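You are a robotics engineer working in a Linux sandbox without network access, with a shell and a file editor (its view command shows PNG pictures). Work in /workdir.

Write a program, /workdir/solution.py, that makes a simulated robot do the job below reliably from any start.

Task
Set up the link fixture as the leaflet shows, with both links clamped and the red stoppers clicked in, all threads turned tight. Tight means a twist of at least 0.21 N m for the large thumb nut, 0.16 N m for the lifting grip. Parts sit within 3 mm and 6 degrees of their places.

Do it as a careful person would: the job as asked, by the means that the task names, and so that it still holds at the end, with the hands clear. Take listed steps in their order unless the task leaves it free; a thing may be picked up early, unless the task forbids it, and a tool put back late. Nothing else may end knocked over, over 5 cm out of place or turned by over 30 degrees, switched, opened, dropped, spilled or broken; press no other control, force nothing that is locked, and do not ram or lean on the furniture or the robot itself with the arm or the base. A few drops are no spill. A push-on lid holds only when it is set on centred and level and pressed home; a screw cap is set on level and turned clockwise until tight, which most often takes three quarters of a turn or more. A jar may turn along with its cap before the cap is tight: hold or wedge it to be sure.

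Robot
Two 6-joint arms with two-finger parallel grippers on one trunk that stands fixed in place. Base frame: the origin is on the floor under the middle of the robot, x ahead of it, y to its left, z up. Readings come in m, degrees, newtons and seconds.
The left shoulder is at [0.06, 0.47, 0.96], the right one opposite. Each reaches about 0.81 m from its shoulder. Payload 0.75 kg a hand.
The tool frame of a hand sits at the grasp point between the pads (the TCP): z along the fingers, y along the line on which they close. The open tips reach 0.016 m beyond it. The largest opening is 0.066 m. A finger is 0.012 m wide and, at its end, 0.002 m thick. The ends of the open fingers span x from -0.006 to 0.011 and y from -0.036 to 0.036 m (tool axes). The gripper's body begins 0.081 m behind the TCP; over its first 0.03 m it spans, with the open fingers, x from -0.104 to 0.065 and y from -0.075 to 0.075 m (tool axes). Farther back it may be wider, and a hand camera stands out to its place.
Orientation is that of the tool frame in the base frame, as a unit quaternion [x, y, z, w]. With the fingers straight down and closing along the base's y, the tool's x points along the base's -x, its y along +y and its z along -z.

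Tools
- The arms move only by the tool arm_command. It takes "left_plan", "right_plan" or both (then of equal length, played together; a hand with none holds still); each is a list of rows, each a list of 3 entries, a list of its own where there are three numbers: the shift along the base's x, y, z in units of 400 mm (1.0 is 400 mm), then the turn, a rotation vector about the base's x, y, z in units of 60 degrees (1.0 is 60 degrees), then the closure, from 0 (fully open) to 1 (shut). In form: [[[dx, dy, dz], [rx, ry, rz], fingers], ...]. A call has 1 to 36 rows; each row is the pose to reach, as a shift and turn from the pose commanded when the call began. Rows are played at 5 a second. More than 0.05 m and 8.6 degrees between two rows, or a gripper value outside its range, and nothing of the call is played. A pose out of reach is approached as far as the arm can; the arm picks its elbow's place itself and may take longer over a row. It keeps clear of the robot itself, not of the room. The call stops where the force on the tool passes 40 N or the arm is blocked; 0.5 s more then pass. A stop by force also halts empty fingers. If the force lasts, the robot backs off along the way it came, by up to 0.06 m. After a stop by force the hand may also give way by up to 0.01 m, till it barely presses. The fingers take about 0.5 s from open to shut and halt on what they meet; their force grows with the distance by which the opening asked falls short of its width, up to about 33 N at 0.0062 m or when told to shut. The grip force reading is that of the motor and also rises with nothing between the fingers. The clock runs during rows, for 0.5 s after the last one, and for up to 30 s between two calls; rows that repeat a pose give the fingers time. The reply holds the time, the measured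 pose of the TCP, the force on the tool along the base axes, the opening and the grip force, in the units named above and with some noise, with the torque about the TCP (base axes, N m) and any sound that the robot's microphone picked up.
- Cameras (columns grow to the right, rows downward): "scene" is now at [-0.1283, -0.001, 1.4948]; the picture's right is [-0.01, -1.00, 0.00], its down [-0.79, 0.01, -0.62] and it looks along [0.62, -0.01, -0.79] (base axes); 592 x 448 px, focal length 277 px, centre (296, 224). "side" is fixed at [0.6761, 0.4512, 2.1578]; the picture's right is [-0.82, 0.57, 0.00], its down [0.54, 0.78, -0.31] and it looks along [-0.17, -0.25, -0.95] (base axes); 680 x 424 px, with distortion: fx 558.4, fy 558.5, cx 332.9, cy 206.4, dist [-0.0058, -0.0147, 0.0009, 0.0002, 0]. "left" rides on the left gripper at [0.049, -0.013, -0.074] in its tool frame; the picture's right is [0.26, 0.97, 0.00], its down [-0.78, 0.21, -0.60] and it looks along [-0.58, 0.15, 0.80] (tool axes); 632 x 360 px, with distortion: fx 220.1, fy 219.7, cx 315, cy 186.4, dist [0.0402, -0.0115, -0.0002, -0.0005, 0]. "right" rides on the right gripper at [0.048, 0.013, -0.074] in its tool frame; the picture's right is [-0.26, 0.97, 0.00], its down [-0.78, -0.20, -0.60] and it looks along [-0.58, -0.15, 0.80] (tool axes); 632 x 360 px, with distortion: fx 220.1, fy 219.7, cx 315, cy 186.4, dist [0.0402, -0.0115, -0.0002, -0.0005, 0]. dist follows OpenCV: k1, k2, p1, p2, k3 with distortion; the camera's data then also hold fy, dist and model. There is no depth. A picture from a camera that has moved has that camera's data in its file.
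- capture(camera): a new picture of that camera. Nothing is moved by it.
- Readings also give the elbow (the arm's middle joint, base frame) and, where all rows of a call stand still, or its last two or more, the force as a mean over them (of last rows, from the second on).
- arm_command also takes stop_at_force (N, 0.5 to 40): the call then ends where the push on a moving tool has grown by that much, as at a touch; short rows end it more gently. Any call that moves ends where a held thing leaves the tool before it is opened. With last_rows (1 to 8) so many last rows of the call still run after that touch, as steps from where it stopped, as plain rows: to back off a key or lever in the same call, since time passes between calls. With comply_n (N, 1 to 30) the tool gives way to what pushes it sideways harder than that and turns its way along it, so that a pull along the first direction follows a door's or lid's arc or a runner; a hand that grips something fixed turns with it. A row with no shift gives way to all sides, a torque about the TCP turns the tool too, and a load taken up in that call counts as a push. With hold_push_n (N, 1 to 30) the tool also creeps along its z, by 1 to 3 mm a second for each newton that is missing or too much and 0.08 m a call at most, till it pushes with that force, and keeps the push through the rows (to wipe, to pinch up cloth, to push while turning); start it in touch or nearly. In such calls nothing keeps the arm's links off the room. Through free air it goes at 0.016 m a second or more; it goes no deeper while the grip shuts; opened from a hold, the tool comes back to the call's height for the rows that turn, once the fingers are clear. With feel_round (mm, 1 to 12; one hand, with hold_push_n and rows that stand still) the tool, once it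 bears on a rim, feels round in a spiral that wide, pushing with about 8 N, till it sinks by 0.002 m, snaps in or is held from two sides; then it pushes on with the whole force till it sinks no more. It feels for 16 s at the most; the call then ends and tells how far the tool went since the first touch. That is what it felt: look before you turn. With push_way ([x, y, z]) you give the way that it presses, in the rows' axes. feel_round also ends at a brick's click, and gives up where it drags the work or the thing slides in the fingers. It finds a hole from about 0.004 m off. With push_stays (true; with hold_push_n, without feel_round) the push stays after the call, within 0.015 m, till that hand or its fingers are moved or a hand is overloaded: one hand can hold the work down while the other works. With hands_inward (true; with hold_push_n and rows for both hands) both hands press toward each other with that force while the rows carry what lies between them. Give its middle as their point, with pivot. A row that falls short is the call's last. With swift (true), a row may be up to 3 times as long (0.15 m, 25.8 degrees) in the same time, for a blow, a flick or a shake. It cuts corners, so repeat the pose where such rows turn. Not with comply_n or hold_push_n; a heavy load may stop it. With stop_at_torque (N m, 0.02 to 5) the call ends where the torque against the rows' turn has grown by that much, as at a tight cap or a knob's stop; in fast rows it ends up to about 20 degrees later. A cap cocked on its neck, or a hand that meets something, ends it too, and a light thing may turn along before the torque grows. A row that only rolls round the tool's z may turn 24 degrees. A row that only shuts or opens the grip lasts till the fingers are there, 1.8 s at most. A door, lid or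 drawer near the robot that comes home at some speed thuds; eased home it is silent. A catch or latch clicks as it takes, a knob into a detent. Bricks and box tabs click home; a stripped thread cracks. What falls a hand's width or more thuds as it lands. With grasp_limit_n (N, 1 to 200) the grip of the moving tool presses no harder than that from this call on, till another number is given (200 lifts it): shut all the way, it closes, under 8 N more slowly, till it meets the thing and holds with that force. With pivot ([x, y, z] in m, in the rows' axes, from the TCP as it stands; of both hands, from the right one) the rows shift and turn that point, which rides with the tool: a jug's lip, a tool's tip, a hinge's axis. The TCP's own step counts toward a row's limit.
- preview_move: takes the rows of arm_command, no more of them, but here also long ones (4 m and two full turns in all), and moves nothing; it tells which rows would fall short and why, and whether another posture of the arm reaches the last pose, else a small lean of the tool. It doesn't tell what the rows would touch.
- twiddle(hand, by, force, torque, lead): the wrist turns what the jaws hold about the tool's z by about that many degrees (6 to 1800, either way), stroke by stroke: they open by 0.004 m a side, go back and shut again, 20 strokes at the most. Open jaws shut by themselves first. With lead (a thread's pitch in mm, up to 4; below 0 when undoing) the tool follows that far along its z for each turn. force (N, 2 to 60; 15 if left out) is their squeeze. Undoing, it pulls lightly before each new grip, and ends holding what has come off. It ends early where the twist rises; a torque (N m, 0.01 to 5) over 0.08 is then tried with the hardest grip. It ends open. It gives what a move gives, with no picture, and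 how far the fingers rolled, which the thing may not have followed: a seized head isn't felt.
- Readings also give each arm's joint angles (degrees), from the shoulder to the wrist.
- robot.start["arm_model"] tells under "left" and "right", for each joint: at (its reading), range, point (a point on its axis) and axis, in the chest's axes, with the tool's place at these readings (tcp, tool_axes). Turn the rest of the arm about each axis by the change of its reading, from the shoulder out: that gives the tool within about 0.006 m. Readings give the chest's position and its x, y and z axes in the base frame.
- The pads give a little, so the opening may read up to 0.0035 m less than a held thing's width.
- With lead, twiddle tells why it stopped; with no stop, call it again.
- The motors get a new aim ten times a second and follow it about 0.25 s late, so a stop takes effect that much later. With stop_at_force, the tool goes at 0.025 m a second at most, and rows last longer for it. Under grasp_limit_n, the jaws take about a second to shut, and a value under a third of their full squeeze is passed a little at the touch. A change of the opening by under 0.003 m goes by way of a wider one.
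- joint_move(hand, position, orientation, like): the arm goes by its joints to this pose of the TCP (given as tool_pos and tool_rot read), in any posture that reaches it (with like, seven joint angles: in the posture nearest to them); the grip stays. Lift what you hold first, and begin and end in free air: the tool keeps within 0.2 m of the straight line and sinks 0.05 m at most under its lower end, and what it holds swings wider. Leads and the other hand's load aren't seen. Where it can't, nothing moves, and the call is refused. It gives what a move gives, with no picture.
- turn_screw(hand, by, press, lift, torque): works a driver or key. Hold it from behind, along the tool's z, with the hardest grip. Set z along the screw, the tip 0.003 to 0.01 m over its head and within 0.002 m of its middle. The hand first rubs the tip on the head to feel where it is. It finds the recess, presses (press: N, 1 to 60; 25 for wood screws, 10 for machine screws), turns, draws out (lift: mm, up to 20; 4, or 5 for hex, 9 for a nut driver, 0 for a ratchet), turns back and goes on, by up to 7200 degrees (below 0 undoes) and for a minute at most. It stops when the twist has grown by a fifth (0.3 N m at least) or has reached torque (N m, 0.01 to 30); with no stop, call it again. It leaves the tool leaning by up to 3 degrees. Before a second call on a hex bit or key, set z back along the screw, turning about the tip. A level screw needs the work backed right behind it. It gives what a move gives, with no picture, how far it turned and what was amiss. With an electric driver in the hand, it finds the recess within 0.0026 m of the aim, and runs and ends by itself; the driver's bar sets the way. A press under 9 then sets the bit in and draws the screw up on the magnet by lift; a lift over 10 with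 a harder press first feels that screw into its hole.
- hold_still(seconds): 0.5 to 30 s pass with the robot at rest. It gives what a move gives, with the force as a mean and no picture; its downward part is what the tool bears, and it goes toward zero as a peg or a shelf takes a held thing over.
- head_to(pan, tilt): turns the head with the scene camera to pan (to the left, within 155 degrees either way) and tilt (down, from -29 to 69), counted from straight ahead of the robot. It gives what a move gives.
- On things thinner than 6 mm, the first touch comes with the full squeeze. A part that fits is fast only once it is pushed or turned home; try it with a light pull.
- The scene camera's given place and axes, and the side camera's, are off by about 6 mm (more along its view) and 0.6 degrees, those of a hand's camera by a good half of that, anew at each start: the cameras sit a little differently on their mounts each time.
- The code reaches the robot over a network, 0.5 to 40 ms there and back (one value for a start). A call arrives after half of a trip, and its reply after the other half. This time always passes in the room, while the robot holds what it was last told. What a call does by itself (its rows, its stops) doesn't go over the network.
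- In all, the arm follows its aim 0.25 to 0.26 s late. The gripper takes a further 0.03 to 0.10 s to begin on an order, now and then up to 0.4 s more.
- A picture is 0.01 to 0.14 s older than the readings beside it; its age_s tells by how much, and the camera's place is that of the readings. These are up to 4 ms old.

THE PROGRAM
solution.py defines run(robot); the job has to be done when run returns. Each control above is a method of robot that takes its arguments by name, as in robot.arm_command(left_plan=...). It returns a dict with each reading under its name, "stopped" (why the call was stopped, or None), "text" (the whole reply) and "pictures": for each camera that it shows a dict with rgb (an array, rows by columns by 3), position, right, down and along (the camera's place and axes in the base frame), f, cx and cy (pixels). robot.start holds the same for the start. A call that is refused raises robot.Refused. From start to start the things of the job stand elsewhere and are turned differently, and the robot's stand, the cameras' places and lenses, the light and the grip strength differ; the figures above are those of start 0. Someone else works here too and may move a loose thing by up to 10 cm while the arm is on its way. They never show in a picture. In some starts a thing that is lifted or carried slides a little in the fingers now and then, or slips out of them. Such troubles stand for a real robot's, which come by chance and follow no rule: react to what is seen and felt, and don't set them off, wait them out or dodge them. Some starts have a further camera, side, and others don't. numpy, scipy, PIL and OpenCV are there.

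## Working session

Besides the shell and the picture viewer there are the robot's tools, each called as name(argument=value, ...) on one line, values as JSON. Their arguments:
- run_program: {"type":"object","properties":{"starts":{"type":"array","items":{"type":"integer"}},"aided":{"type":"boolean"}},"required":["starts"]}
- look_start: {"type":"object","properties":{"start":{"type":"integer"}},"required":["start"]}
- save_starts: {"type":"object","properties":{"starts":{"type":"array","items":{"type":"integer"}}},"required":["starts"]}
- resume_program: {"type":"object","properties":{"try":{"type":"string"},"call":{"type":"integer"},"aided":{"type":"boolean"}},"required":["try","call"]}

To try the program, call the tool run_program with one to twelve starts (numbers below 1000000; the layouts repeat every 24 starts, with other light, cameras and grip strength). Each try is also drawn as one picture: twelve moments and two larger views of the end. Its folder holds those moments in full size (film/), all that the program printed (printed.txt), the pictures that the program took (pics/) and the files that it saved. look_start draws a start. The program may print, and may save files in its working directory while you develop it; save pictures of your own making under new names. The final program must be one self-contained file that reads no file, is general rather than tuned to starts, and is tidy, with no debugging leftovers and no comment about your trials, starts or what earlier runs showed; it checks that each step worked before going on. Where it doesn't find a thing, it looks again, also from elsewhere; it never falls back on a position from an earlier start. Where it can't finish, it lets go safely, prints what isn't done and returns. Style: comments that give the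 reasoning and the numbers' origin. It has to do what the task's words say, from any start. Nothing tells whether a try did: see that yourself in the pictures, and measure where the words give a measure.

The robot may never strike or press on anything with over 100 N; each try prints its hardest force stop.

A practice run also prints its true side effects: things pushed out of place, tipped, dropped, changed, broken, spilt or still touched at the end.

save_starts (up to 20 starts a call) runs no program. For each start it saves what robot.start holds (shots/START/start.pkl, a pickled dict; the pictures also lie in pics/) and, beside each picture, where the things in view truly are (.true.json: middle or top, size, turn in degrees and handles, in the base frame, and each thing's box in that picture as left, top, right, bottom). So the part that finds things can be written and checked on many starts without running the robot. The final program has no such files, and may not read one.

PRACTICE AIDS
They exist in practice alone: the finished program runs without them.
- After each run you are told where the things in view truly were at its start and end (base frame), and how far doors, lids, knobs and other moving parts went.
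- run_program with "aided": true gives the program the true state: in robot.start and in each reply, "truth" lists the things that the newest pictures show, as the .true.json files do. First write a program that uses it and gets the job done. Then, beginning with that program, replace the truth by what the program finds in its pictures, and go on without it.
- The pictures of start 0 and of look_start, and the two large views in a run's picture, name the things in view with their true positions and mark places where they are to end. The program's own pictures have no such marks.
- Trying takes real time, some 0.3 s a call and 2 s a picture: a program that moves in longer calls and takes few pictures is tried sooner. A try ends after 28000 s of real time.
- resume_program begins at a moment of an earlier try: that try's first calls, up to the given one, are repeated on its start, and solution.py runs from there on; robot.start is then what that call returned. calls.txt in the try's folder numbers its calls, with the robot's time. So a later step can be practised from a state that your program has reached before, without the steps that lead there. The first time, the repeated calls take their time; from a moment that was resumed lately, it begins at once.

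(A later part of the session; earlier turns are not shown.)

```bash
cd /workdir && cat src/d_fit.py src/e_kin.py src/f_arm.py
```

```text
# ----------------------------------------------------------------------------
# Pictures, and fitting a shape's edges to them.
# ----------------------------------------------------------------------------

def sample(image, pixels):
    """Bilinear lookup at an array of (column, row) pairs that has two leading axes."""
    return cv2.remap(image, pixels.astype(np.float32), None, cv2.INTER_LINEAR,
                     borderMode=cv2.BORDER_CONSTANT)


def on_level(camera, rays, z):
    """Where these rays of a camera meet the level z (far off if they don't)."""
    rays = rays @ camera[:3, :3].T
    return camera[:3, 3] + rays * (z - camera[2, 3]) / np.minimum(rays[:, 2:], -1e-3)


class View:
    """A picture with its lens, the camera's pose and the things that block its sight."""

    def __init__(self, picture):
        self.rgb = np.asarray(picture["rgb"], np.float32)
        self.size = np.array(self.rgb.shape[1::-1])
        self.focal = np.array([picture["f"], picture.get("fy", picture["f"])])
        self.centre = np.array([picture["cx"], picture["cy"]])
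        self.dist = np.array(picture.get("dist", np.zeros(5)), float)
        axes = np.array([picture["right"], picture["down"], picture["along"]]).T
        self.pose = shift(*np.array(picture["position"]) * 1000)
        self.pose[:3, :3] = Rotation.from_matrix(axes).as_matrix()
        self.blockers = []
        smooth = cv2.GaussianBlur(self.rgb, (0, 0), 0.6)
        self.slopes = [cv2.Scharr(smooth, cv2.CV_32F, *way, scale=1 / 32)
                       for way in ((1, 0), (0, 1))]
        logs = np.log(cv2.GaussianBlur(self.rgb, (0, 0), 0.8) + 4)
        # Brightness, then red and blue against green: shade changes the first alone.
        self.tones = np.dstack([logs[..., 1], logs[..., 0] - logs[..., 1],
                                logs[..., 2] - logs[..., 1]])
        # The slope that counts as half an edge: grain, plus a share of the brightness.
        self.faint = 1.5 + 0.035 * cv2.GaussianBlur(self.rgb.mean(2), (0, 0), 4)

    def project(self, points):
        local = apply(inverse(self.pose), points)
        depth = np.maximum(local[..., 2], 1.0)
        x, y = local[..., 0] / depth, local[..., 1] / depth
        k1, k2, p1, p2 = self.dist[:4]
        # The polynomial only holds up to the picture's corners.
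        r2 = np.minimum(x * x + y * y, 3.2)
        gain = 1 + k1 * r2 + k2 * r2 * r2 + 2 * p1 * y.clip(-2, 2) + 2 * p2 * x.clip(-2, 2)
        return np.stack([x * gain + p2 * r2, y * gain + p1 * r2], -1) * self.focal + self.centre

    def rays(self, pixels):
        """The lines of sight through these pixels, in the camera's axes."""
        flat = ((np.asarray(pixels, float) - self.centre) / self.focal).reshape(-1, 1, 2)
        flat = cv2.undistortPoints(flat, np.eye(3), self.dist).reshape(-1, 2)
        return np.c_[flat, np.ones(len(flat))]

    def covered(self, things, grow=0):
        """The mask of the pixels that these (shape, pose) pairs cover."""
        mask = np.zeros(self.rgb.shape[:2], np.uint8)
        for shape, pose in things:
            for piece in shape.pieces:
                corners = self.project(apply(pose, piece)).clip(-2e4, 2e4)
                cv2.fillConvexPoly(mask, cv2.convexHull(np.int32(corners * 16)), 1, shift=4)
        return cv2.dilate(mask, np.ones((2 * grow + 1,) * 2)) > 0

    def shows(self, points, blockers=(), margin=1.0):
        pixels = self.project(points)
        seen = np.all((pixels > 3) & (pixels < self.size - 4), axis=1)
        for shape, pose in [*self.blockers, *blockers]:
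            back = inverse(pose)
            seen[seen] = ~shape.hides(apply(back, points[seen]), apply(back, self.pose[:3, 3]),
                                      margin)
        return seen

    def slope_across(self, pixels, normals):
        """The colour slope across each edge point's normal, and along its edge."""
        dx, dy = (sample(slope, pixels) for slope in self.slopes)
        nx, ny = normals[:, :1, None], normals[:, 1:, None]
        return (np.linalg.norm(dx * nx + dy * ny, axis=-1),
                np.linalg.norm(dy * nx - dx * ny, axis=-1))


class Trace:
    """The edges of a shape in a given pose, as a view should show them."""

    def __init__(self, view, shape, pose, blockers=()):
        seen, outline = shape.edges_seen(apply(inverse(pose), view.pose[:3, 3]))
        free = view.shows(apply(pose, shape.points[seen]), blockers)
        self.share = free.mean() if len(free) else 0.0
        self.view, self.numbers, self.outline = view, seen[free], outline[free]
        self.local = shape.points[self.numbers]
        self.pixels = view.project(apply(pose, self.local))

        def drawn(directions):
            moved = apply(pose, self.local + 0.01 * directions[self.numbers])
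            return (view.project(moved) - self.pixels) * 100

        along = drawn(shape.tangents)
        normals = unit(along)[:, ::-1] * (1, -1)
        outward = np.sum(normals * drawn(shape.outward), axis=1) > 0
        self.normals = np.where(outward[:, None], normals, -normals)
        # Blur ties neighbouring pixels together: 3 px of edge make one measurement.
        length = np.linalg.norm(along, axis=1) * shape.lengths[self.numbers]
        self.weights = np.minimum(length / 3, 1)

    def strength(self, offsets):
        """How clear an edge lies at these pixel offsets from each point (0 to 1); its slope."""
        across, along = self.view.slope_across(self.pixels[:, None] + offsets, self.normals)
        clear = np.maximum(across - along, 0) ** 2
        return clear / (clear + sample(self.view.faint, self.pixels[:, None]) ** 2), across

    def slide(self, reach, stride=1.0):
        """The pixel shift, up to reach, at which the edges match best, and that match."""
        steps = np.arange(-(reach // stride), reach // stride + 1) * stride
        offsets = np.stack(np.meshgrid(steps, steps), -1).reshape(1, -1, 2)
        match = self.weights @ self.strength(offsets)[0] / self.weights.sum()
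        best = np.argmax(match - 0.05 * np.sum(offsets[0] ** 2, axis=1) / reach ** 2)
        return offsets[0, best], match[best]

    def nearest_edges(self, reach):
        """For each point, how far along its normal the likeliest edge lies, and how clear."""
        steps = np.arange(-np.ceil(4 * reach) - 1, np.ceil(4 * reach) + 2) / 2
        clear, slope = self.strength(steps[None, :, None] * self.normals[:, None])
        before, here, after = slope[:, :-2], slope[:, 1:-1], slope[:, 2:]
        clear = clear[:, 1:-1] * ((here >= before) & (here > after))
        liking = clear * np.sqrt(here) * np.exp(-0.5 * (steps[1:-1] / reach) ** 2)
        best = np.arange(len(clear)), liking.argmax(1)
        bend = np.maximum(2 * here[best] - before[best] - after[best], 1e-6)
        fine = np.clip(0.25 * (after[best] - before[best]) / bend, -0.25, 0.25)
        return steps[1:-1][best[1]] + fine, clear[best]


class Fit:
    """The pose of a shape that best explains the edges in some views.

    The pose may differ from guess by about sigma: three shifts and three turns in the
    axes of frame. Results: pose; match, the share of the visible edges that were found;
    seen, how many measurements that makes; information, the inverse covariance that the
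    pictures alone give to those six numbers.
    """

    EDGE_NOISE = 0.5  # px; the scatter of edges round a true pose, with room for their bias

    def __init__(self, shape, views, guess, frame, sigma, blockers=(), start=None,
                 reaches=(3, 2, 1.4, 1, 0.8, 0.8)):
        prior = np.diag(1 / np.square(np.asarray(sigma, float)))
        within = inverse(frame) @ guess
        self.step = np.zeros(6)
        if start is not None:
            self.step = step_of(inverse(frame) @ start @ inverse(within))
        self.pose = frame @ motion(self.step) @ within
        self.match = self.seen = self.share = 0.0
        self.information = np.zeros((6, 6))
        for reach in reaches:
            traces = [Trace(view, shape, self.pose, blockers) for view in views]
            self.traces = [trace for trace in traces if len(trace.local) >= 5]
            if not self.traces:
                self.match = self.seen = 0.0
                return
            nudged = [frame @ motion(self.step + 0.01 * way) @ within for way in np.eye(6)]
            rates = np.vstack([self.rates(trace, nudged) for trace in self.traces])
            gaps, clear = np.hstack([trace.nearest_edges(reach) for trace in self.traces])
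            weights = np.hstack([trace.weights for trace in self.traces])
            left = gaps
            for _ in range(4):
                trust = weights * clear / (1 + (left / reach) ** 2) ** 2
                self.information = rates.T * trust @ rates / self.EDGE_NOISE ** 2
                pull = rates.T * trust @ gaps / self.EDGE_NOISE ** 2
                change = np.linalg.solve(self.information + prior, pull - prior @ self.step)
                left = gaps - rates @ change
            self.pull = pull + self.information @ self.step
            self.step = self.step + change
            self.pose = frame @ motion(self.step) @ within
            self.seen = np.sum(weights * clear * np.exp(-0.5 * (left / 0.8) ** 2))
            self.match = self.seen / weights.sum()
            self.share = max(trace.share for trace in self.traces)

    @staticmethod
    def rates(trace, nudged):
        moved = trace.view.project(np.array([apply(pose, trace.local) for pose in nudged]))
        return np.sum((moved - trace.pixels) * trace.normals, axis=2).T * 100


# ----------------------------------------------------------------------------
# Kinematics of one arm, from its shoulder. All of it works on stacks of poses.
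# The lengths are those of robot.start["arm_model"].
# ----------------------------------------------------------------------------

UPPER_ARM = np.hypot(300.0, 59.55)
ELBOW_KINK = np.degrees(np.arctan2(59.55, 300.0))
FOREARM = 300.0
HAND = 199.8


def hinge(axis, angles):
    """The poses that turn by these angles about the x (0), y (1) or z (2) axis."""
    angles = np.radians(angles)
    poses = np.tile(np.eye(4), (*np.shape(angles), 1, 1))
    i, j = (axis + 1) % 3, (axis + 2) % 3
    poses[..., i, i] = poses[..., j, j] = np.cos(angles)
    poses[..., j, i], poses[..., i, j] = np.sin(angles), -np.sin(angles)
    return poses


def link_frames(joints):
    """The frames after each of the six joints, then the tool's."""
    q = np.moveaxis(np.asarray(joints, float), -1, 0)
    waist = hinge(2, q[0])
    upper = waist @ hinge(1, q[1] + ELBOW_KINK)
    elbow = upper @ shift(z=UPPER_ARM) @ hinge(1, q[2] - ELBOW_KINK)
    forearm = elbow @ shift(z=FOREARM) @ hinge(2, q[3])
    wrist = forearm @ hinge(1, q[4])
    flange = wrist @ hinge(2, q[5])
    return waist, upper, elbow, forearm, wrist, flange, flange @ shift(z=HAND)


def pose_of(joints):
    return link_frames(joints)[-1]


def joints_for(poses):
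    """The elbow-up joint angles; a pose out of reach gives a straight elbow."""
    x, y, z = np.moveaxis(poses[..., :3, 3] - HAND * poses[..., :3, 2], -1, 0)
    bend = np.arccos(np.clip((x * x + y * y + z * z - UPPER_ARM ** 2 - FOREARM ** 2)
                             / (2 * UPPER_ARM * FOREARM), -1, 1))
    slope = (np.arctan2(np.hypot(x, y), z)
             - np.arctan2(FOREARM * np.sin(bend), UPPER_ARM + FOREARM * np.cos(bend)))
    waist, slope, bend = np.degrees([np.arctan2(y, x), slope, bend])
    rest = hinge(1, -slope - bend) @ hinge(2, -waist) @ poses
    wrist = np.degrees([np.arctan2(rest[..., 1, 2], rest[..., 0, 2]),
                        np.arccos(np.clip(rest[..., 2, 2], -1, 1)),
                        np.arctan2(rest[..., 2, 1], -rest[..., 2, 0])])
    return np.stack([waist, slope - ELBOW_KINK, bend + ELBOW_KINK, *wrist], -1)


def torques_for(joints, wrench):
    """The joint torques (N m) that make this force (N) and torque (N m) at the TCP."""
    *frames, tool = link_frames(joints)
    return np.stack([np.sum(frame[..., :3, axis] * (
        np.cross(tool[..., :3, 3] - frame[..., :3, 3], wrench[:3]) / 1000 + wrench[3:]), -1)
        for frame, axis in zip(frames, (2, 1, 1, 2, 1, 2))], -1)


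# ----------------------------------------------------------------------------
# One arm: its reading errors, its friction, its camera and its moves.
# ----------------------------------------------------------------------------

REACH = 597.0  # shoulder to wrist; 9 mm short of a straight elbow, where control is lost
HOVER = 35.0  # how much of the way to and from a grasp is all but plumb
CRUISE = PLATE_TOP + 78  # the lowest point of hand and load in transit: 18 mm over the studs


class Trouble(Exception):
    """A step didn't work out."""


def read_pose(reading, side):
    pose = shift(*np.array(reading[side + "_tool_pos"]) * 1000)
    pose[:3, :3] = Rotation.from_quat(reading[side + "_tool_rot"]).as_matrix()
    return pose


def sag(joints):
    """How far each joint rests from its command: after the shoulder sank, and after it rose.

    Measured over the workspace; it grows with the levers of upper arm, forearm and hand.
    """
    frames = link_frames(joints)
    upper, fore, hand = (frames[k][:3, 2] @ frames[0][:3, 0] for k in (1, 2, 6))
    return np.array([[0, 0.87 * upper - 0.27, 0, 0, 0.25, 0],
                     [0, 1.37 * upper + 1.73 * fore + 0.35 * hand, 0.5 * fore, 0, -0.2, 0]])


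class Arm:
    """Poses given to and taken from an arm are true ones, as far as it is calibrated."""

    # How large the unknown errors may be: six joint zeros, the flex of shoulder and elbow,
    # the shoulder's pose and the fingers' pose on the wrist.
    ERROR_SIZES = np.array([1, 0.7, 0.7, 3, 3, 3, 0.5, 0.5,
                            8, 8, 5, 0.2, 0.2, 0.5, 1, 1, 1.5, 0.4, 0.4, 0.4])
    GIVE = np.array([0.35, 0.19, 0.18, 1.2, 0.35, 1.2])  # degrees per N m, from pressing a table

    def __init__(self, robot, side):
        self.robot, self.side = robot, side
        self.outward = 1 if side == "left" else -1
        self.base = shift(60, 470 * self.outward, 960)
        self.errors = np.zeros(len(self.ERROR_SIZES))
        self.sightings = []
        self.load = np.zeros((0, 3))  # the corners of what it holds, in the tool frame
        self.fences = []  # the things that are too tall to pass over
        self.closure = 0.0
        self.command = self.aim = self.trim = None
        self.heard = ""
        self.take(robot.start)
        self.mount = inverse(read_pose(robot.start, side)) @ View(robot.start["pictures"][side]).pose
        self.read_mount = self.mount

    def take(self, reading):
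        self.reading = reading
        self.joints = joints_for(inverse(self.base) @ read_pose(reading, self.side))
        self.gap = reading[self.side + "_finger_gap"] * 1000
        self.force = np.array(reading[self.side + "_force"])  #DBG
        self.heard += str(reading.get("heard") or "")

    @property
    def pose(self):
        return self.true_pose(self.joints)

    @staticmethod
    def bend(joints, errors):
        flex = np.zeros(np.shape(joints))
        flex[..., 1] = errors[6] * np.sin(np.radians(joints[..., 1] + ELBOW_KINK))
        flex[..., 2] = errors[7] * np.sin(np.radians(joints[..., 1] + joints[..., 2] + joints[..., 4]))
        return errors[:6] + flex

    def true_pose(self, joints, errors=None):
        errors = self.errors if errors is None else errors
        return (self.base @ motion(errors[8:14]) @ pose_of(joints + self.bend(joints, errors))
                @ motion(errors[14:]))

    def joints_to(self, poses):
        bent = joints_for(inverse(self.base @ motion(self.errors[8:14])) @ poses
                          @ inverse(motion(self.errors[14:])))
        return bent - self.bend(bent - self.errors[:6], self.errors)

    def calibrate(self):
        """Fit the errors to the sightings: read joints, each with the pose seen from the plate."""
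        joints, seen = (np.array(column) for column in zip(*self.sightings))

        def misfit(errors):
            poses = self.true_pose(joints, errors)
            turns = Rotation.from_matrix(seen[:, :3, :3] @ poses[:, :3, :3].transpose(0, 2, 1))
            # A plate fit is good to about 0.4 mm and 0.1 degrees; a wrong one counts less.
            misses = np.c_[(seen - poses)[:, :3, 3] / 0.4, turns.as_rotvec(degrees=True) / 0.1]
            damping = (1 + np.mean(misses ** 2, axis=1, keepdims=True) / 4) ** 0.35
            return np.r_[(misses / damping).ravel(), errors / self.ERROR_SIZES]

        self.errors = least_squares(misfit, self.errors, x_scale=self.ERROR_SIZES, max_nfev=30).x

    def view_of(self, picture):
        view = View(picture)
        view.arm, view.fingers = self, finger_bulk(self.gap)
        view.joints = joints_for(inverse(self.base) @ view.pose @ inverse(self.read_mount))
        self.aim_view(view)
        return view

    def aim_view(self, view):
        view.tool = self.true_pose(view.joints)
        view.pose = view.tool @ self.mount
        view.blockers = [(view.fingers, view.tool)]

    def look(self):
        return self.view_of(self.robot.capture(camera=self.side)["pictures"][self.side])

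    def find_mount(self, views):
        """The camera sits some millimetres off its given place: the open fingers tell where."""
        for view in views:
            view.pose, view.blockers = self.read_mount, []
        fits = [Fit(finger_outline(self.gap), views, np.eye(4), shift(*self.read_mount[:3, 3]),
                    (4, 4, 4, 0.3, 0.1, 0.3), start=shift(*start),
                    reaches=(12, 8, 6, 4, 3, 2, 1, 1))
                for start in ((0, 0, -4), (0, 3, 0), (0, -3, 0), (0, 0, 5))]
        self.mount = inverse(max(fits, key=lambda fit: fit.seen).pose) @ self.read_mount
        for view in views:
            self.aim_view(view)

    def sync(self):
        """Rows count from a commanded pose that no reading tells; a joint move sets it anew."""
        self.command = self.joints - sag(self.joints).mean(0)
        pose = self.base @ pose_of(self.command)
        self.take(self.robot.joint_move(
            hand=self.side, position=list(pose[:3, 3] / 1000),
            orientation=list(Rotation.from_matrix(pose[:3, :3]).as_quat())))

    def play(self, commands, swift=False, **options):
        """Send these joint commands as rows, in as many calls as the limits ask for."""
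        longest = np.array([48, 8.3]) * (3 if swift else 1)
        while commands:
            origin, steps = pose_of(self.command), [np.zeros((2, 3))]
            while commands and len(steps) < 32 and np.linalg.norm(steps[-1][1]) < 150:
                self.command, *commands = commands
                pose = pose_of(self.command)
                step = np.array([(pose - origin)[:3, 3], rotation_vector(pose @ inverse(origin))])
                count = int(np.max(np.linalg.norm(step - steps[-1], axis=1) / longest)) + 1
                steps.extend(np.linspace(steps[-1], step, count + 1)[1:])
            rows = [[list(move / 400), list(rotation / 60), self.closure]
                    for move, rotation in steps[1:]]
            reply = self.robot.arm_command(**{self.side + "_plan": rows}, swift=swift, **options)
            self.take(reply)
            if reply["stopped"]:
                self.command = self.joints
                raise Trouble(reply["stopped"])
            if "out of reach" in reply["text"]:
                self.sync()
                raise Trouble("a pose was out of reach")

    def follow(self, poses, push=0.0, sinking=False, **options):
        """Move through these poses to about 2 mm; push (N) bears down by the joints' give."""
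        before, commands = self.joints, []
        sunk, risen = sag(before)
        lifted = (before - self.command - sunk)[1] / max((risen - sunk)[1], 0.5)
        for joints in self.joints_to(np.array(poses)):
            # The shoulder's friction takes about 0.3 degrees of travel to change sides.
            lifted = np.clip(lifted - (joints - before)[1] / 0.3, 0, not sinking)
            commands.append(joints - (1 - lifted, lifted) @ sag(joints)
                            + self.GIVE * torques_for(joints, np.array([0, 0, -push, 0, 0, 0])))
            before = joints
        self.aim, self.trim = poses[-1], np.zeros(3)
        self.play(commands + commands[-1:], **options)

    def move(self, goal, stride=8.0):
        self.follow(line(self.pose, goal, stride))

    def over(self, pose, height):
        """The pose at this height on the way down to a pose.

        The way slants a little toward the shoulder: then the elbow only ever folds, and
        its friction, worth 3 mm, always lies on the same side.
        """
        slant = 0.1 + (self.base[2, 3] - apply(pose, (0, 0, -HAND))[2]) / REACH
        return raised(self.drawn_in(pose, -max(slant, 0) * min(height, HOVER)), height)

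    def descend(self, goal, stride=4.0, free=True):
        """Go on down. If the arm hangs free, what lasts of its last miss is taken off the aim."""
        waist = hinge(2, self.joints[0])[:3, :3]
        if free:
            self.trim -= (0.5, 1, 0.4) * np.clip((self.pose - self.aim)[:3, 3] @ waist, -4, 4)
        trim, trimmed = self.trim, shift(*waist @ self.trim)
        self.follow(line(trimmed @ self.aim, trimmed @ goal, stride), sinking=True)
        self.aim, self.trim = goal, trim
        say("miss", (self.pose - goal)[:3, 3] @ waist, trim, self.force[2])  #DBG

    def relax(self):
        """Take the push off the command, so that the arm stays put when the fingers open."""
        self.play([self.joints - (0.75, 0.25) @ sag(self.joints)])

    def drawn_in(self, pose, by):
        return shift(*by * unit((self.base - pose)[:2, 3])) @ pose

    def reach_to(self, poses):
        bend = np.radians(self.joints_to(poses)[..., 2] - ELBOW_KINK)
        return np.sqrt(UPPER_ARM ** 2 + FOREARM ** 2 + 2 * UPPER_ARM * FOREARM * np.cos(bend))

    def aloft(self, pose):
        """The pose lifted over all that stands on the table, in reach and off the fences."""
        points = np.vstack([hand_points(WIDEST), self.load])
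        pose = raised(pose, max(0, CRUISE - apply(pose, points)[:, 2].min()))
        for _ in range(40):
            if self.reach_to(pose) <= REACH and all(
                    fence.distance(apply(pose, points)) > 12 for fence in self.fences):
                break
            pose = self.drawn_in(pose, 4)
        return pose

    def way_down(self, pose, height):
        top = self.over(pose, max(HOVER, height + 18))
        return [top, *line(top, self.over(pose, height), 8)]

    def travel(self, *ending, gap=None):
        """Up, across by the joints, which keeps them in their ranges, and down to these poses."""
        start, end = self.aloft(self.pose), self.aloft(ending[0])
        first, last = self.joints_to(np.array([start, end]))
        count = int(np.max(np.abs(last - first) / (4, 4, 7, 7, 7, 7))) + 1
        across = [self.aloft(pose) for pose in self.true_pose(np.linspace(first, last, count + 1))]
        way = line(self.pose, start, 25) + across + line(end, ending[0], 20) + list(ending)
        if gap is not None:
            self.closure = 1 - gap / WIDEST
        self.follow([pose for pose, after in zip(way, way[1:]) if not np.allclose(pose, after)]
                    + way[-1:])

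    def set_gap(self, gap, **options):
        self.closure = 1 - gap / WIDEST
        self.play([self.command] * 2, **options)
```

```bash
cd /workdir && cat src/g_plate.py src/h_find.py src/i_plan.py
```

```text
# ----------------------------------------------------------------------------
# Finding the plate. It is the yardstick against which both arms are calibrated.
# ----------------------------------------------------------------------------

def pixel_grid(view, stride):
    return np.mgrid[:view.size[0]:stride, :view.size[1]:stride].reshape(2, -1).T


def table_tones(views):
    """The table's tones in one camera: most of what lies round the table's middle is table."""
    tones = []
    for view in views:
        pixels = pixel_grid(view, 6)
        x, y, _ = on_level(view.pose, view.rays(pixels), TABLE).T
        column, row = pixels[(np.abs(x - 530) < 170) & (np.abs(y) < 520)].T
        tones.append(view.tones[row, column][~view.covered(view.blockers, 3)[row, column]])
    return np.median(np.vstack(tones), axis=0)


def spot_plate(view):
    """The plate's rough pose from the largest blue patch on the table, or None."""
    _, red, blue = np.moveaxis(view.tones, -1, 0)
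    count, labels = cv2.connectedComponents(np.uint8((blue - red > 0.3) & (blue > -0.05)))
    best, best_miss = None, 0.3
    for label in 1 + np.argsort(-np.bincount(labels.ravel(), minlength=count)[1:])[:6]:
        pixels = np.argwhere(labels == label)[:, ::-1]
        points = on_level(view.pose, view.rays(pixels), PLATE_TOP - PLATE_SIZE[2] / 2)
        centre, sides, angle = cv2.minAreaRect(np.float32(points[:, :2]))
        miss = np.abs(np.log((np.sort(sides) + 1) / PLATE_SIZE[:2])).max()
        if miss < best_miss:
            yaw = wrap(angle + 90 * (sides[0] > sides[1]), 180)
            best, best_miss = shift(*centre, PLATE_TOP) @ turn(z=yaw), miss
    return best


def align_by_colour(arm, views, plate):
    """A first calibration, good to a few pixels: blue must fall on the plate, green beside it."""
    clues = []
    for view in views:
        pixels = pixel_grid(view, 4)
        colours, fingers = (image[pixels[:, 1], pixels[:, 0]] for image in
                            (colour_classes(view), view.covered(view.blockers, 3)))
        rays = view.rays(pixels)
        near = np.linalg.norm(on_level(view.pose, rays, TABLE) - plate[:3, 3], axis=1) < 260
        used = np.isin(colours, (BLUE, GREEN)) & near & ~fingers
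        clues.append((view.joints, rays[used], np.where(colours[used] == BLUE, 1, -1)))
    free = [3, 4, 5, 8, 9, 13]  # the wrist's zeros, and the plate's place as this arm sees it

    def misfit(values):
        arm.errors[free] = values
        misses = []
        for joints, rays, signs in clues:
            camera = inverse(plate) @ arm.true_pose(joints) @ arm.mount
            points = on_level(camera, rays, -PLATE_SIZE[2] / 2)[:, :2]
            outside = np.max(np.abs(points) - np.array(PLATE_SIZE[:2]) / 2, axis=1) - 5
            misses.append(np.maximum(signs * outside, 0))
        return np.concatenate([*misses, values / arm.ERROR_SIZES[free]])

    arm.errors[free] = least_squares(misfit, arm.errors[free], loss="cauchy", f_scale=8,
                                     x_scale=arm.ERROR_SIZES[free], ftol=1e-3, max_nfev=30).x


def calibrate_on_plate(arm, views, plate):
    """Calibrate the arm from its views of the plate; tells how many of them showed it."""
    align_by_colour(arm, views, plate)
    for reaches in ((7, 5, 4, 3, 2, 1.4, 1, 0.8), (2, 1.4, 1, 0.8)):
        arm.sightings = []
        for view in views:
            arm.aim_view(view)
            fit = Fit(PLATE, [view], plate, view.pose, (4, 4, 4, 1, 1, 1), reaches=reaches)
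            if fit.match > 0.45 and fit.share > 0.45:
                arm.sightings.append((view.joints, plate @ inverse(fit.pose) @ view.tool))
        if arm.sightings:
            arm.calibrate()
    for view in views:
        arm.aim_view(view)
    return len(arm.sightings)


# ----------------------------------------------------------------------------
# Finding the loose things. Many views vote on the colour of each cell of the
# space over the table; templates propose things there, and edge fits judge them.
# ----------------------------------------------------------------------------

CELL = 3.0
LAYER = 5.0  # the cells' height; eleven layers hold the tallest part


def colour_classes(view):
    """Each pixel's material, from its tones against the table's in the same camera."""
    light, red, blue = np.moveaxis(view.tones - view.arm.table_tones, -1, 0)
    grey = red > 0.085  # the table is short of red by 0.17
    yellow = (blue < -0.72) | ((blue < -0.18) & (red > 0.03))
    return np.select([red > 0.55, yellow, blue - red > 0.3, light < np.where(grey, -0.45, -1.15), grey],
                     [RED, YELLOW, BLUE, DARK, PALE], GREEN)


def steepness(view, points):
    """How much a view counts at these points: near and steep ones count most."""
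    rays = view.pose[:3, 3] - points
    return (100 * rays[..., 2] / np.sum(rays * rays, axis=-1)) ** 2


class Votes:
    """shares[layer, i, j, colour]: how many of the views see that colour in that cell."""

    def __init__(self, views, low, high, floor, layers=11):
        self.low, self.floor = np.array(low, float), floor
        self.places = np.moveaxis(np.mgrid[low[0]:high[0]:CELL, low[1]:high[1]:CELL], 0, -1)
        sums = np.zeros((layers, *self.places.shape[:2], len(COLOURS)), np.float32)
        for view in views:
            free = ~view.covered(view.blockers, 3)
            image = np.float32(np.eye(len(COLOURS))[colour_classes(view)] * free[..., None])
            for layer, total in enumerate(sums):
                points = np.insert(self.places, 2, floor + layer * LAYER, axis=-1)
                total += sample(image, view.project(points)) * steepness(view, points)[..., None]
        self.shares = sums / (sums.sum(-1, keepdims=True) + 1e-3)

    def proposals(self, kind, rest, allowed):
        """The allowed cells where a thing may rest like this, as (score, pose) pairs."""
        places, layers, weights = template(kind, rest)
        shares = self.shares[..., kind.colour]
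        hub = np.argmin(np.linalg.norm(places, axis=1))
        cells = np.argwhere(allowed & (shares[layers[hub]] > 0.25))
        if kind is RACK:
            cells = cells[np.all(cells % 2 == 0, axis=1)]
        upright = abs(rest[2, 2]) > 0.99
        yaws = [0] if upright and not kind.fold else np.arange(0, 360 / max(kind.fold, 1), 10)
        scores = np.zeros((len(yaws), len(cells)))
        for score, yaw in zip(scores, yaws):
            steps = np.int32(np.round(places @ turn(z=yaw)[:2, :2].T / CELL))
            i, j = np.moveaxis((cells[:, None] + steps).clip(0, np.array(self.places.shape[:2]) - 1),
                               -1, 0)
            score[:] = shares[layers, i, j] @ weights
        found = []
        for _ in range(kind.count + 5):  # other things of its colour may score as well
            if scores.max(initial=0) < 0.25:
                break
            yaw, cell = np.unravel_index(scores.argmax(), scores.shape)
            place = self.places[tuple(cells[cell])]
            # Which end is which shows better in the edges, so both ways are proposed.
            for flip in (0, 180) if len(yaws) == 36 else (0,):
                found.append((scores.max(), shift(*place, self.floor) @ turn(z=yaws[yaw] + flip) @ rest))
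            scores[:, np.linalg.norm(cells - cells[cell], axis=1) * CELL < kind.shape.radius] = 0
        return found


def template(kind, rest):
    """Cells on a thing's top, where its colour should be, and round it, where it shouldn't."""
    stride = max(2.0, kind.shape.radius / 12)
    steps = np.arange(-18, 19) * stride
    places = np.stack(np.meshgrid(steps, steps), -1).reshape(-1, 2)
    tops = []
    for planes in kind.shape.planes:
        planes = planes @ inverse(rest)
        rise = planes[:, 2] + 1e-9
        cut = -(places @ planes[:, :2].T + planes[:, 3]) / rise
        top, bottom = cut[:, rise > 0].min(1), cut[:, rise < 0].max(1)
        tops.append(np.where(top > bottom, top, 0))
    top = np.max(tops, axis=0)
    inside = np.flatnonzero(top > 0)
    distances = np.linalg.norm(places[:, None] - places[inside], axis=-1)
    nearest = inside[distances.argmin(1)]
    around = np.flatnonzero((distances.min(1) > 5) & (distances.min(1) <= 5 + stride))
    used = np.r_[inside, around]
    weights = np.r_[np.full(len(inside), 1 / len(inside)), np.full(len(around), -1 / len(around))]
    return places[used], np.int32(np.round(top[nearest[used]] / LAYER)).clip(0, 10), weights


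def best_views(views, point, blockers):
    showing = [view for view in views if view.shows(point[None], blockers)[0]]
    return sorted(showing, key=lambda view: -steepness(view, point))[:4]


def fit_resting(kind, pose, views, blockers, start=None):
    """Fit a thing that lies still: it may be a little elsewhere, but hardly higher or tilted."""
    middle = apply(pose, kind.shape.middle)
    nearest = min([np.linalg.norm(view.pose[:3, 3] - middle) for view in views], default=300)
    first = max(3, 700 / nearest)  # 3 mm, in pixels
    fit = Fit(kind.shape, views, pose, shift(*middle), (4, 4, 1, 0.4, 0.4, 8), blockers, start,
              reaches=(first, 0.7 * first, 2, 1.4, 1, 0.8))
    fit.merit = fit.match - 0.01 * fit.step[2] ** 2
    return fit


def find_things(views, floors, wanted, known):
    """The things of the wanted kinds (one entry for each) that these views show.

    floors: the votes over each level that a thing may lie on, with the cells that it has.
    """
    blockers = [(thing.shape, thing.pose) for thing in known]
    judged = []
    for kind, (votes, allowed) in product(dict.fromkeys(wanted), floors):
        for rest in kind.rests:
            for score, pose in votes.proposals(kind, rest, allowed):
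                showing = best_views(views, apply(pose, kind.shape.middle), blockers)
                fit = fit_resting(kind, pose, showing, blockers)
                if fit.match > 0.25:
                    judged.append((score + fit.merit + 0.1 * (rest is kind.rests[0]),
                                   Thing(kind, fit.pose)))
    wanted, found = list(wanted), []
    for merit, thing in sorted(judged, key=lambda entry: -entry[0]):
        if merit > 0.75 and thing.kind in wanted and not any(
                overlap(thing, other) for other in [*known, *found]):
            wanted.remove(thing.kind)
            found.append(thing)
            thing.merit = merit, max([m for m, t in judged if t is not thing and overlap(t, thing)], default=0)  #DBG
    return found


def overlap(thing, other):
    """Whether two things would share space, or one would hover over the other."""
    if np.linalg.norm((thing.middle - other.middle)[:2]) < 12 and other.kind in PARTS:
        return True
    return any(a.distance(apply(b.pose, [b.shape.middle, *b.shape.points[::5]])) < -2.5
               for a, b in ((thing, other), (other, thing)))


# ----------------------------------------------------------------------------
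# Planning. The plate is too far for upright fingers, so the hand leans about
# the line on which it closes. Where no one grasp suits both ends of a part's
# way, the part is set down in between: to change hands, heading or its upper side.
# ----------------------------------------------------------------------------

OPEN_BY = (14.0, 9.0, 6.0)  # how much wider than the part the fingers open, as room allows


def upright(pose):
    return pose[2, 2] > 0.95


def twins(kind, pose):
    """The turns about its own axis that leave a thing looking the same and its grips level."""
    stride = 360 / kind.fold if kind.fold else 10 if abs(pose[2, 2]) > 0.95 else 180
    return hinge(2, np.arange(0, 360, stride))


class Grasp:
    """An arm's hold on a kind of part; tool is the tool's pose in the part's frame."""

    def __init__(self, arm, kind, grip, lean):
        self.arm, self.grip, self.lean = arm, grip, lean
        self.tool = grip @ turn(y=180 - lean) @ shift(*-np.array(kind.pad))
        self.width = np.ptp(apply(inverse(grip), kind.shape.corners)[:, 1])


def strain(arm, tools):
    """The cost of these tool poses: endless outside the joints' ranges, least when easy."""
    waist, _, elbow, forearm, wrist, roll = np.moveaxis(arm.joints_to(tools), -1, 0)
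    reach = np.maximum(arm.reach_to(tools), arm.reach_to(raised(tools, 35)))
    lean = np.degrees(np.arctan2(-tools[..., 2, 0], -tools[..., 2, 2]))
    # A straight wrist is singular; beyond 50 degrees of lean the body hangs under the fingers.
    possible = ((reach < REACH - 2) & (elbow < 135) & (wrist > 20) & (wrist < 120)
                & (np.abs(waist) < 100) & (np.abs(forearm) < 100) & (np.abs(roll) < 165)
                & (np.abs(lean) < 52) & (np.abs(tools[..., 2, 1]) < 0.1))
    cost = ((lean - 15) / 30) ** 2 + (roll / 130) ** 2 + (np.maximum(reach - 565, 0) / 40) ** 2
    return np.where(possible, cost, np.inf)


def clearance(tool, gap, obstacles):
    """The room that the hand has at this pose and on its way down to it.

    Faces that lie just under the fingertips don't count: the height is held by touch.
    """
    points = apply(tool, hand_points(gap))
    lowest = points[:, 2].min()
    if min([lowest - TABLE, *(thing.distance(points) for thing in obstacles)]) < -0.5:
        return -1.0
    points[:, 2] = np.maximum(points[:, 2], apply(tool, FINGER_TIP)[:, 2].min() + 8)
    swept = np.vstack([points + height * UP for height in (0, 12, 30, 70)])
    return min([apply(tool, BODY)[:, 2].min() - TABLE,
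                *(thing.distance(swept) for thing in obstacles)])


def crowding(room):
    return np.inf if room < 1.5 else max(0.0, 7 - room) ** 2 / 12


class Handling:
    """A grasp on a part that lies at one of its stations, in the given pose."""

    def __init__(self, station, pose, grasp, cost):
        self.station, self.pose, self.grasp, self.cost = station, pose, grasp, cost
        self.checked = False


def cheapest_chain(handlings, goal):
    """The cheapest row of pick, put, pick, put ... that leads from station 0 to goal."""
    stations = {0: (0.0, [])}
    for _ in range(4):
        held = {}
        for pick in handlings:
            cost, chain = stations.get(pick.station, (np.inf, None))
            cost += pick.cost + 2.5  # each further grasp is a risk of its own
            if cost < held.get(pick.grasp, (np.inf,))[0]:
                held[pick.grasp] = cost, [*chain, pick]
        for put in handlings:
            cost, chain = held.get(put.grasp, (np.inf, None))
            if cost + put.cost < stations.get(put.station, (np.inf,))[0]:
                stations[put.station] = cost + put.cost, [*chain, put]
    return stations.get(goal, (np.inf, None))


def plan_way(arms, thing, goal, spots, obstacles):
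    """The cost and the handlings that bring a thing to the goal pose, by way of these spots."""
    kind = thing.kind
    stations = [thing.pose, goal]
    for rest in kind.rests[:1] if upright(thing.pose) else kind.rests:
        round_about = not kind.fold and abs(rest[2, 2]) > 0.95
        for yaw in [0] if round_about else np.arange(0, 360 / max(kind.fold, 1), 20):
            stations += [shift(*spot, TABLE) @ turn(z=yaw) @ rest for spot in spots]
    leans = range(-50, 51, 5) if upright(thing.pose) else range(-180, 180, 5)
    handlings = []
    for arm in arms:
        grasps = [Grasp(arm, kind, grip, lean) for grip in kind.grips for lean in leans]
        tools = np.array([grasp.tool for grasp in grasps])
        # A kind's first grip is its best.
        off_best = np.abs([(grasp.grip - kind.grips[0])[:3, 3] for grasp in grasps]) @ (0.02, 0, 0.2)
        for station, pose in enumerate(stations):
            poses = pose @ twins(kind, pose)
            costs = strain(arm, poses[:, None] @ tools) + off_best
            handlings += [Handling(station, poses[i], grasps[j], costs[i, j])
                          for i, j in np.argwhere(np.isfinite(costs))]
    # Room is slow to reckon, so only the handlings of the best chain so far are checked.
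    while True:
        cost, chain = cheapest_chain(handlings, 1)
        unchecked = [handling for handling in chain or () if not handling.checked]
        if not unchecked:
            return cost, chain
        for handling in unchecked:
            handling.checked = True
            handling.cost += crowding(clearance(handling.pose @ handling.grasp.tool,
                                                handling.grasp.width + OPEN_BY[-1], obstacles))
```

```bash
cd /workdir && cat src/j_bench.py src/k_hold.py
```

```text
# ----------------------------------------------------------------------------
# The bench: what is where, and the looks that keep this up to date.
# ----------------------------------------------------------------------------

# Where each hand looks from, as (heading, radius, height, lean, yaw) from the left shoulder;
# mirrored for the right. Together they show each place on the table from three sides or more.
SURVEY = [(2, 360, -10, -10, 0), (-28, 370, -10, -5, 0), (-56, 420, -10, 0, 0),
          (-58, 540, -10, 5, 20), (-42, 560, -10, 10, 0), (-22, 530, -10, 5, 0),
          (0, 510, -10, 0, 0), (2, 470, -10, 0, -70), (-14, 540, -10, 0, -105),
          (-38, 540, -20, 0, -105), (-60, 560, -10, 10, 70), (-25, 450, -10, 5, 75)]
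PARKED = (0, 320, 30, 0, 0)
TABLE_BOUNDS = (220, -620), (880, 760)  # what the hands can reach and see of it
NEARBY = 150.0  # a moved part is within 100 mm of where it was


def post(arm, heading, radius, height, lean, yaw):
    return (arm.base @ turn(z=heading * arm.outward) @ shift(radius, 0, height)
            @ turn(z=yaw * arm.outward) @ turn(y=180 - lean))


def largest_patch(mask):
    count, labels = cv2.connectedComponents(np.uint8(mask))
    return labels == 1 + np.argmax(np.bincount(labels.ravel(), minlength=max(count, 2))[1:])


def square(side):
    return np.ones((round(side / CELL) // 2 * 2 + 1,) * 2)


class Bench:
    def __init__(self, robot):
        self.robot = robot
        self.arms = [Arm(robot, side) for side in ("left", "right")]
        self.things = []
        self.plate = None
        self.working = None
        self.hold = None

    @property
    def loose(self):
        return [thing for thing in self.things if thing.kind in PARTS and not thing.seat]

    @property
    def missing(self):
        kinds = [thing.kind for thing in self.things]
        return [kind for kind in PARTS for _ in range(kind.count - kinds.count(kind))]

    def others(self, thing):
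        return [other for other in self.things if other is not thing]

    def blockers(self, thing):
        return [(other.shape, other.pose) for other in self.others(thing)]

    def engage(self, arm):
        """Only one arm is out over the table at a time; the other waits before its shoulder."""
        if self.working not in (None, arm):
            self.working.travel(post(self.working, *PARKED))
        self.working = arm

    def look_from(self, arm, poses):
        self.engage(arm)
        views = []
        for pose in poses:
            arm.travel(arm.aloft(pose), gap=WIDEST)
            views.append(arm.look())
        return views

    def find_plate(self):
        for pan, tilt in ((0, 50), (15, 42), (-15, 42)):
            self.robot.head_to(pan=pan, tilt=tilt)
            pose = spot_plate(View(self.robot.capture(camera="scene")["pictures"]["scene"]))
            if pose is not None:
                return Thing(FIXTURE, pose)
        raise Trouble("the fixture plate wasn't seen")

    def survey(self):
        """Calibrate both arms on the plate, and find all that is on the table."""
        for arm in self.arms:
            arm.sync()
            arm.travel(post(arm, *PARKED), gap=WIDEST)
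        self.plate = self.find_plate()
        views = []
        for arm in self.arms:
            # Low, leaning looks at the plate add the postures in which the work is done.
            over = raised(self.plate.pose @ shift(-40, 70 * arm.outward), 95)
            heading = bearing((over - arm.base)[:2, 3])
            close = [over @ turn(z=heading + yaw) @ turn(y=180 - lean)
                     for yaw, lean in ((35, 30), (0, 12), (-35, 30))]
            own = self.look_from(arm, [post(arm, *place) for place in SURVEY] + close)
            arm.find_mount(own[:3])
            arm.table_tones = table_tones(own[:len(SURVEY)])
            if calibrate_on_plate(arm, own, self.plate.pose) < 3:
                raise Trouble(f"the {arm.side} hand's camera didn't make out the plate")
            views += own
        self.inspect_strangers(self.chart(views))

    def chart(self, views):
        """Make out the table, the leaflet and all loose things from the survey's views."""
        votes = Votes(views, *TABLE_BOUNDS, TABLE)
        green = votes.shares[0, ..., GREEN] > 0.5
        self.table_edge = cv2.convexHull(np.float32(votes.places[largest_patch(green)]))
        on_table = self.on_table(votes.places, 10)
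        behind = votes.places[..., 0] > self.plate.middle[0] + PLATE_SIZE[0] / 2 + 35
        bulky = cv2.morphologyEx(np.uint8(on_table & behind & ~green), cv2.MORPH_OPEN, square(40))
        self.things = [self.plate]
        if bulky.any():
            # The leaflet is 250 mm high and leans back by more than 50 mm.
            foot = cv2.boxPoints(cv2.minAreaRect(np.float32(votes.places[largest_patch(bulky)])))
            self.fence("leaflet", [(x + lean, y, TABLE + z) for x, y in foot
                                   for lean, z in ((0, 0), (50, 260))])
        # A wall may stand a hand's breadth beside the table.
        self.fence("wall", box(1200, 200, 0, 1500) + (600, self.table_edge[..., 1].max() + 120, 0))
        wanted = [kind for kind in PARTS for _ in range(kind.count) if kind is not WASHER]
        for thing in find_things(views, [(votes, on_table & (bulky == 0))],
                                 [RACK, FULL_STAND, *wanted], self.things):
            if thing.kind is FULL_STAND:
                self.things += [Thing(WASHER, thing.pose @ peg) for peg in STAND_PEGS]
                thing = Thing(STAND, thing.pose)
            self.things.append(thing)
        return votes

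    def look_round(self, place):
        """Close views of a place from three sides."""
        arm = min(self.arms, key=lambda arm: np.linalg.norm(place - arm.base[:2, 3]))
        poses = []
        for yaw in bearing(place - arm.base[:2, 3]) + np.array([-55, 0, 55]):
            choices = np.array([shift(*place, TABLE) @ turn(z=yaw) @ turn(y=-lean - 15)
                                @ shift(z=135) @ turn(y=195) for lean in (15, 0, 30, -15)])
            poses.append(choices[np.argmax(np.isfinite(strain(arm, choices)))])
        return self.look_from(arm, poses)

    def inspect(self, place):
        """Bring the chart up to date round a place: things may have been moved or toppled."""
        views = self.look_round(place)
        for thing in self.loose:
            showing = best_views(views, thing.middle, self.blockers(thing))
            if len(showing) > 1 and np.linalg.norm(thing.middle[:2] - place) < NEARBY:
                if fit_resting(thing.kind, thing.pose, showing, self.blockers(thing)).match < 0.3:
                    say("gone", thing.kind.name, thing.middle)  #DBG
                    self.things.remove(thing)
        table = Votes(views, place - NEARBY, place + NEARBY, TABLE)
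        floors = [(table, self.on_table(table.places, 0))]
        for thing in self.things:
            if thing.kind in (FIXTURE, RACK, STAND):
                top = apply(thing.pose, thing.shape.pieces[0])[:, 2].max()
                floors.append((Votes(views, place - NEARBY, place + NEARBY, top),
                               thing.gaps(table.places, top - 1) < 0))
        found = find_things(views, floors, self.missing, self.things)
        say("inspect", place, [kind.name for kind in self.missing])  #DBG
        for thing in found: snap("found", views[-1], [(thing, thing.pose)], thing.kind.name, thing.middle, angle_between(thing.pose[:3, 2], UP), thing.merit)  #DBG
        self.things += found

    def inspect_strangers(self, votes):
        """Look closely at the largest patches that no known thing explains, while any is missing."""
        strange = votes.shares[1][..., [GREEN, BLUE]].sum(-1) < 0.5
        for thing in self.things:
            for height in (2, 10, 20, 40):
                strange &= thing.gaps(votes.places, TABLE + height) > 8
        strange &= self.on_table(votes.places, 4)
        for _ in range(6):
            if self.missing and strange.any():
                patch = largest_patch(strange)
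                self.inspect(np.median(votes.places[patch], axis=0))
                strange &= ~patch

    def search(self):
        """Look for the missing parts all over the table, then on the plate and the rack."""
        views = [view for arm in self.arms
                 for view in self.look_from(arm, [post(arm, *place) for place in SURVEY])]
        self.inspect_strangers(Votes(views, *TABLE_BOUNDS, TABLE))
        for thing in self.things[:]:
            if self.missing and thing.kind in (FIXTURE, RACK):
                self.inspect(thing.middle[:2])

    def confirm(self, thing, views):
        """Update a resting thing's pose from new views, the last of which must show it there."""
        fit = fit_resting(thing.kind, thing.pose, views, self.blockers(thing))
        last = fit_resting(thing.kind, fit.pose, views[-1:], self.blockers(thing))
        snap("refit", views[-1], [(thing, fit.pose)], fit.match, last.match, fit.step)  #DBG
        if min(fit.match, last.match) < 0.35:
            raise Trouble(f"the {thing.kind.name} isn't where it should be")
        thing.pose = fit.pose

    def plate_in(self, view):
        """The plate's pose as this view shows it: what is left of the arm's errors cancels."""
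        fit = Fit(PLATE, [view], self.plate.pose, shift(*view.tool[:3, 3]),
                  (1, 1, 0.7, 0.15, 0.15, 0.2), self.blockers(self.plate))
        snap("plate", view, [(self.plate, fit.pose)] + ([(self.hold.thing, self.hold.thing.pose)] if self.hold else []), fit.match, fit.step[:3])  #DBG
        return fit.pose

    def fence(self, name, corners):
        self.things.append(Thing(Kind(name, 1, Shape([corners], spacing=100), PALE, 1), np.eye(4)))
        for arm in self.arms:
            arm.fences.append(self.things[-1])

    def on_table(self, places, margin):
        sides = ConvexHull(self.table_edge[:, 0]).equations
        return np.max(places @ sides[:, :2].T + sides[:, 2], axis=-1) < -margin

    def free_spots(self, thing):
        """Some roomy places on the table, well apart, where a part can wait."""
        places = np.mgrid[300:620:15.0, -400:560:15.0].reshape(2, -1).T
        places = places[self.on_table(places, thing.shape.radius + 20)]
        room = np.min([other.gaps(places, z)
                       for other in self.others(thing) for z in (TABLE + 6, TABLE + 18)], axis=0)
        farthest = np.max([np.linalg.norm(places - arm.base[:2, 3], axis=1) for arm in self.arms],
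                          axis=0)
        room -= thing.shape.radius
        liking = np.where(room > 8, np.minimum(room, 45) - 0.1 * farthest, -np.inf)
        spots = []
        while len(spots) < 6 and liking.max(initial=-np.inf) > -np.inf:
            spots.append(places[liking.argmax()])
            liking[np.linalg.norm(places - spots[-1], axis=1) < 80] = -np.inf
        return spots

    def plan(self, thing, seat):
        return plan_way(self.arms, thing, raised(self.plate.pose @ seat.pose, seat.let_go),
                        self.free_spots(thing), self.others(thing))


# ----------------------------------------------------------------------------
# Picking a part up, holding it and putting it down.
# ----------------------------------------------------------------------------

def lookout(arm, tool):
    """A pose aloft from which the camera sees the place of this grasp."""
    rise = (arm.aloft(tool) - tool)[2, 3]
    return arm.aloft(shift(*-0.8 * rise * tool[:2, 2]) @ tool)


def opening(grasp, tool, obstacles):
    """The widest useful opening that keeps the fingers off their neighbours."""
    gaps = [grasp.width + extra for extra in OPEN_BY]
    return next((gap for gap in gaps if clearance(raised(tool, 2), gap, obstacles) > 4), gaps[-1])


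def pick_up(bench, thing, pick):
    grasp, arm = pick.grasp, pick.grasp.arm
    thing.pose = pick.pose
    views = bench.look_from(arm, [lookout(arm, thing.pose @ grasp.tool)])
    bench.confirm(thing, views)
    tool = thing.pose @ grasp.tool
    arm.travel(*arm.way_down(tool, 10), gap=opening(grasp, tool, bench.others(thing)))
    bench.confirm(thing, [*views, arm.look()])
    arm.descend(thing.pose @ grasp.tool)
    arm.set_gap(0)
    say("closed", arm.gap, grasp.width, step_of(inverse(arm.pose) @ thing.pose @ grasp.tool)[:3])  #DBG
    if not -5 < arm.gap - grasp.width < 2:
        arm.set_gap(grasp.width + OPEN_BY[-1])
        raise Trouble(f"the fingers didn't close on the {thing.kind.name}")
    hold = bench.hold = Hold(bench, thing, grasp)
    arm.move(raised(arm.pose, HOVER))
    return hold


class Hold:
    """A part in a hand; inside is the part's pose in the tool frame."""

    def __init__(self, bench, thing, grasp):
        self.bench, self.thing, self.grasp, self.arm = bench, thing, grasp, grasp.arm
        self.origin, self.slid = thing.pose, False
        # The pads centre and square the part; only offsets along them survive the squeeze.
        pad = shift(*thing.kind.pad)
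        offset = step_of(inverse(self.arm.pose @ pad) @ thing.pose @ grasp.tool @ pad)
        self.inside = pad @ motion(offset * (1, 0, 1, 0, 1, 0)) @ inverse(grasp.tool @ pad)
        view = self.arm.look()
        self.adopt(view, self.fit(view, (1.5, 0.3, 0.3, 0.7, 0.7, 0.7)))

    @property
    def pose(self):
        return self.arm.pose @ self.inside

    def tool_for(self, pose, height=0.0):
        return self.arm.over(pose @ inverse(self.inside), height)

    def height_over(self, pose):
        return (self.pose - pose)[2, 3]

    def fit(self, view, sigma, sunk=0.0):
        """Fit the held part; sigma counts along the pads, across them and upward."""
        frame = shift(*apply(view.tool, self.thing.kind.pad)) @ turn(z=bearing(view.tool[:3, 1]) - 90)
        return Fit(self.thing.shape, [view], raised(view.tool @ self.inside, -sunk), frame, sigma)

    def adopt(self, view, fit):
        snap("held", view, [(self.thing, fit.pose)], fit.match, step_of(inverse(view.tool @ self.inside @ self.grasp.grip) @ fit.pose @ self.grasp.grip), self.arm.gap)  #DBG
        self.thing.pose = fit.pose
        self.inside = inverse(view.tool) @ fit.pose
        self.arm.load = apply(self.inside, self.thing.shape.corners)

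    def check(self, view):
        """See that the part is still held, and how."""
        if self.arm.gap < 2:
            raise Trouble(f"the {self.thing.kind.name} slipped out of the fingers")
        firm = self.fit(view, (0.6, 0.3, 0.3, 0.7, 1, 0.7))
        slid = max((self.fit(view, (2, 0.5, 3, 4, 6, 3), sunk) for sunk in range(0, 19, 3)),
                   key=lambda fit: fit.match)
        has_slid = slid.match > firm.match + 0.15
        if has_slid: say("SLID", firm.match, slid.match)  #DBG
        self.slid |= has_slid
        self.adopt(view, slid if has_slid else firm)

    def check_resting(self, view, pose):
        """One picture can't tell nearer from higher; resting at the height of pose settles it."""
        sunk = np.clip(self.height_over(pose), -3, 20)
        self.adopt(view, self.fit(view, (2.5, 0.5, 0.3, 2, 3, 1), sunk))

    def release(self):
        arm = self.arm
        arm.relax()
        self.thing.pose = self.pose
        arm.load, self.bench.hold = np.zeros((0, 3)), None
        arm.set_gap(opening(self.grasp, arm.pose, self.bench.others(self.thing)))

    def set_down(self, pose):
        arm = self.arm
        arm.travel(*arm.way_down(self.tool_for(pose), 20))
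        self.check(arm.look())
        arm.descend(self.tool_for(pose, 6))
        arm.descend(self.tool_for(pose, -4.5 if self.slid else -2))
        self.release()
        self.thing.pose = pose
        arm.move(raised(arm.pose, HOVER))
        self.bench.confirm(self.thing, [arm.look()])
```

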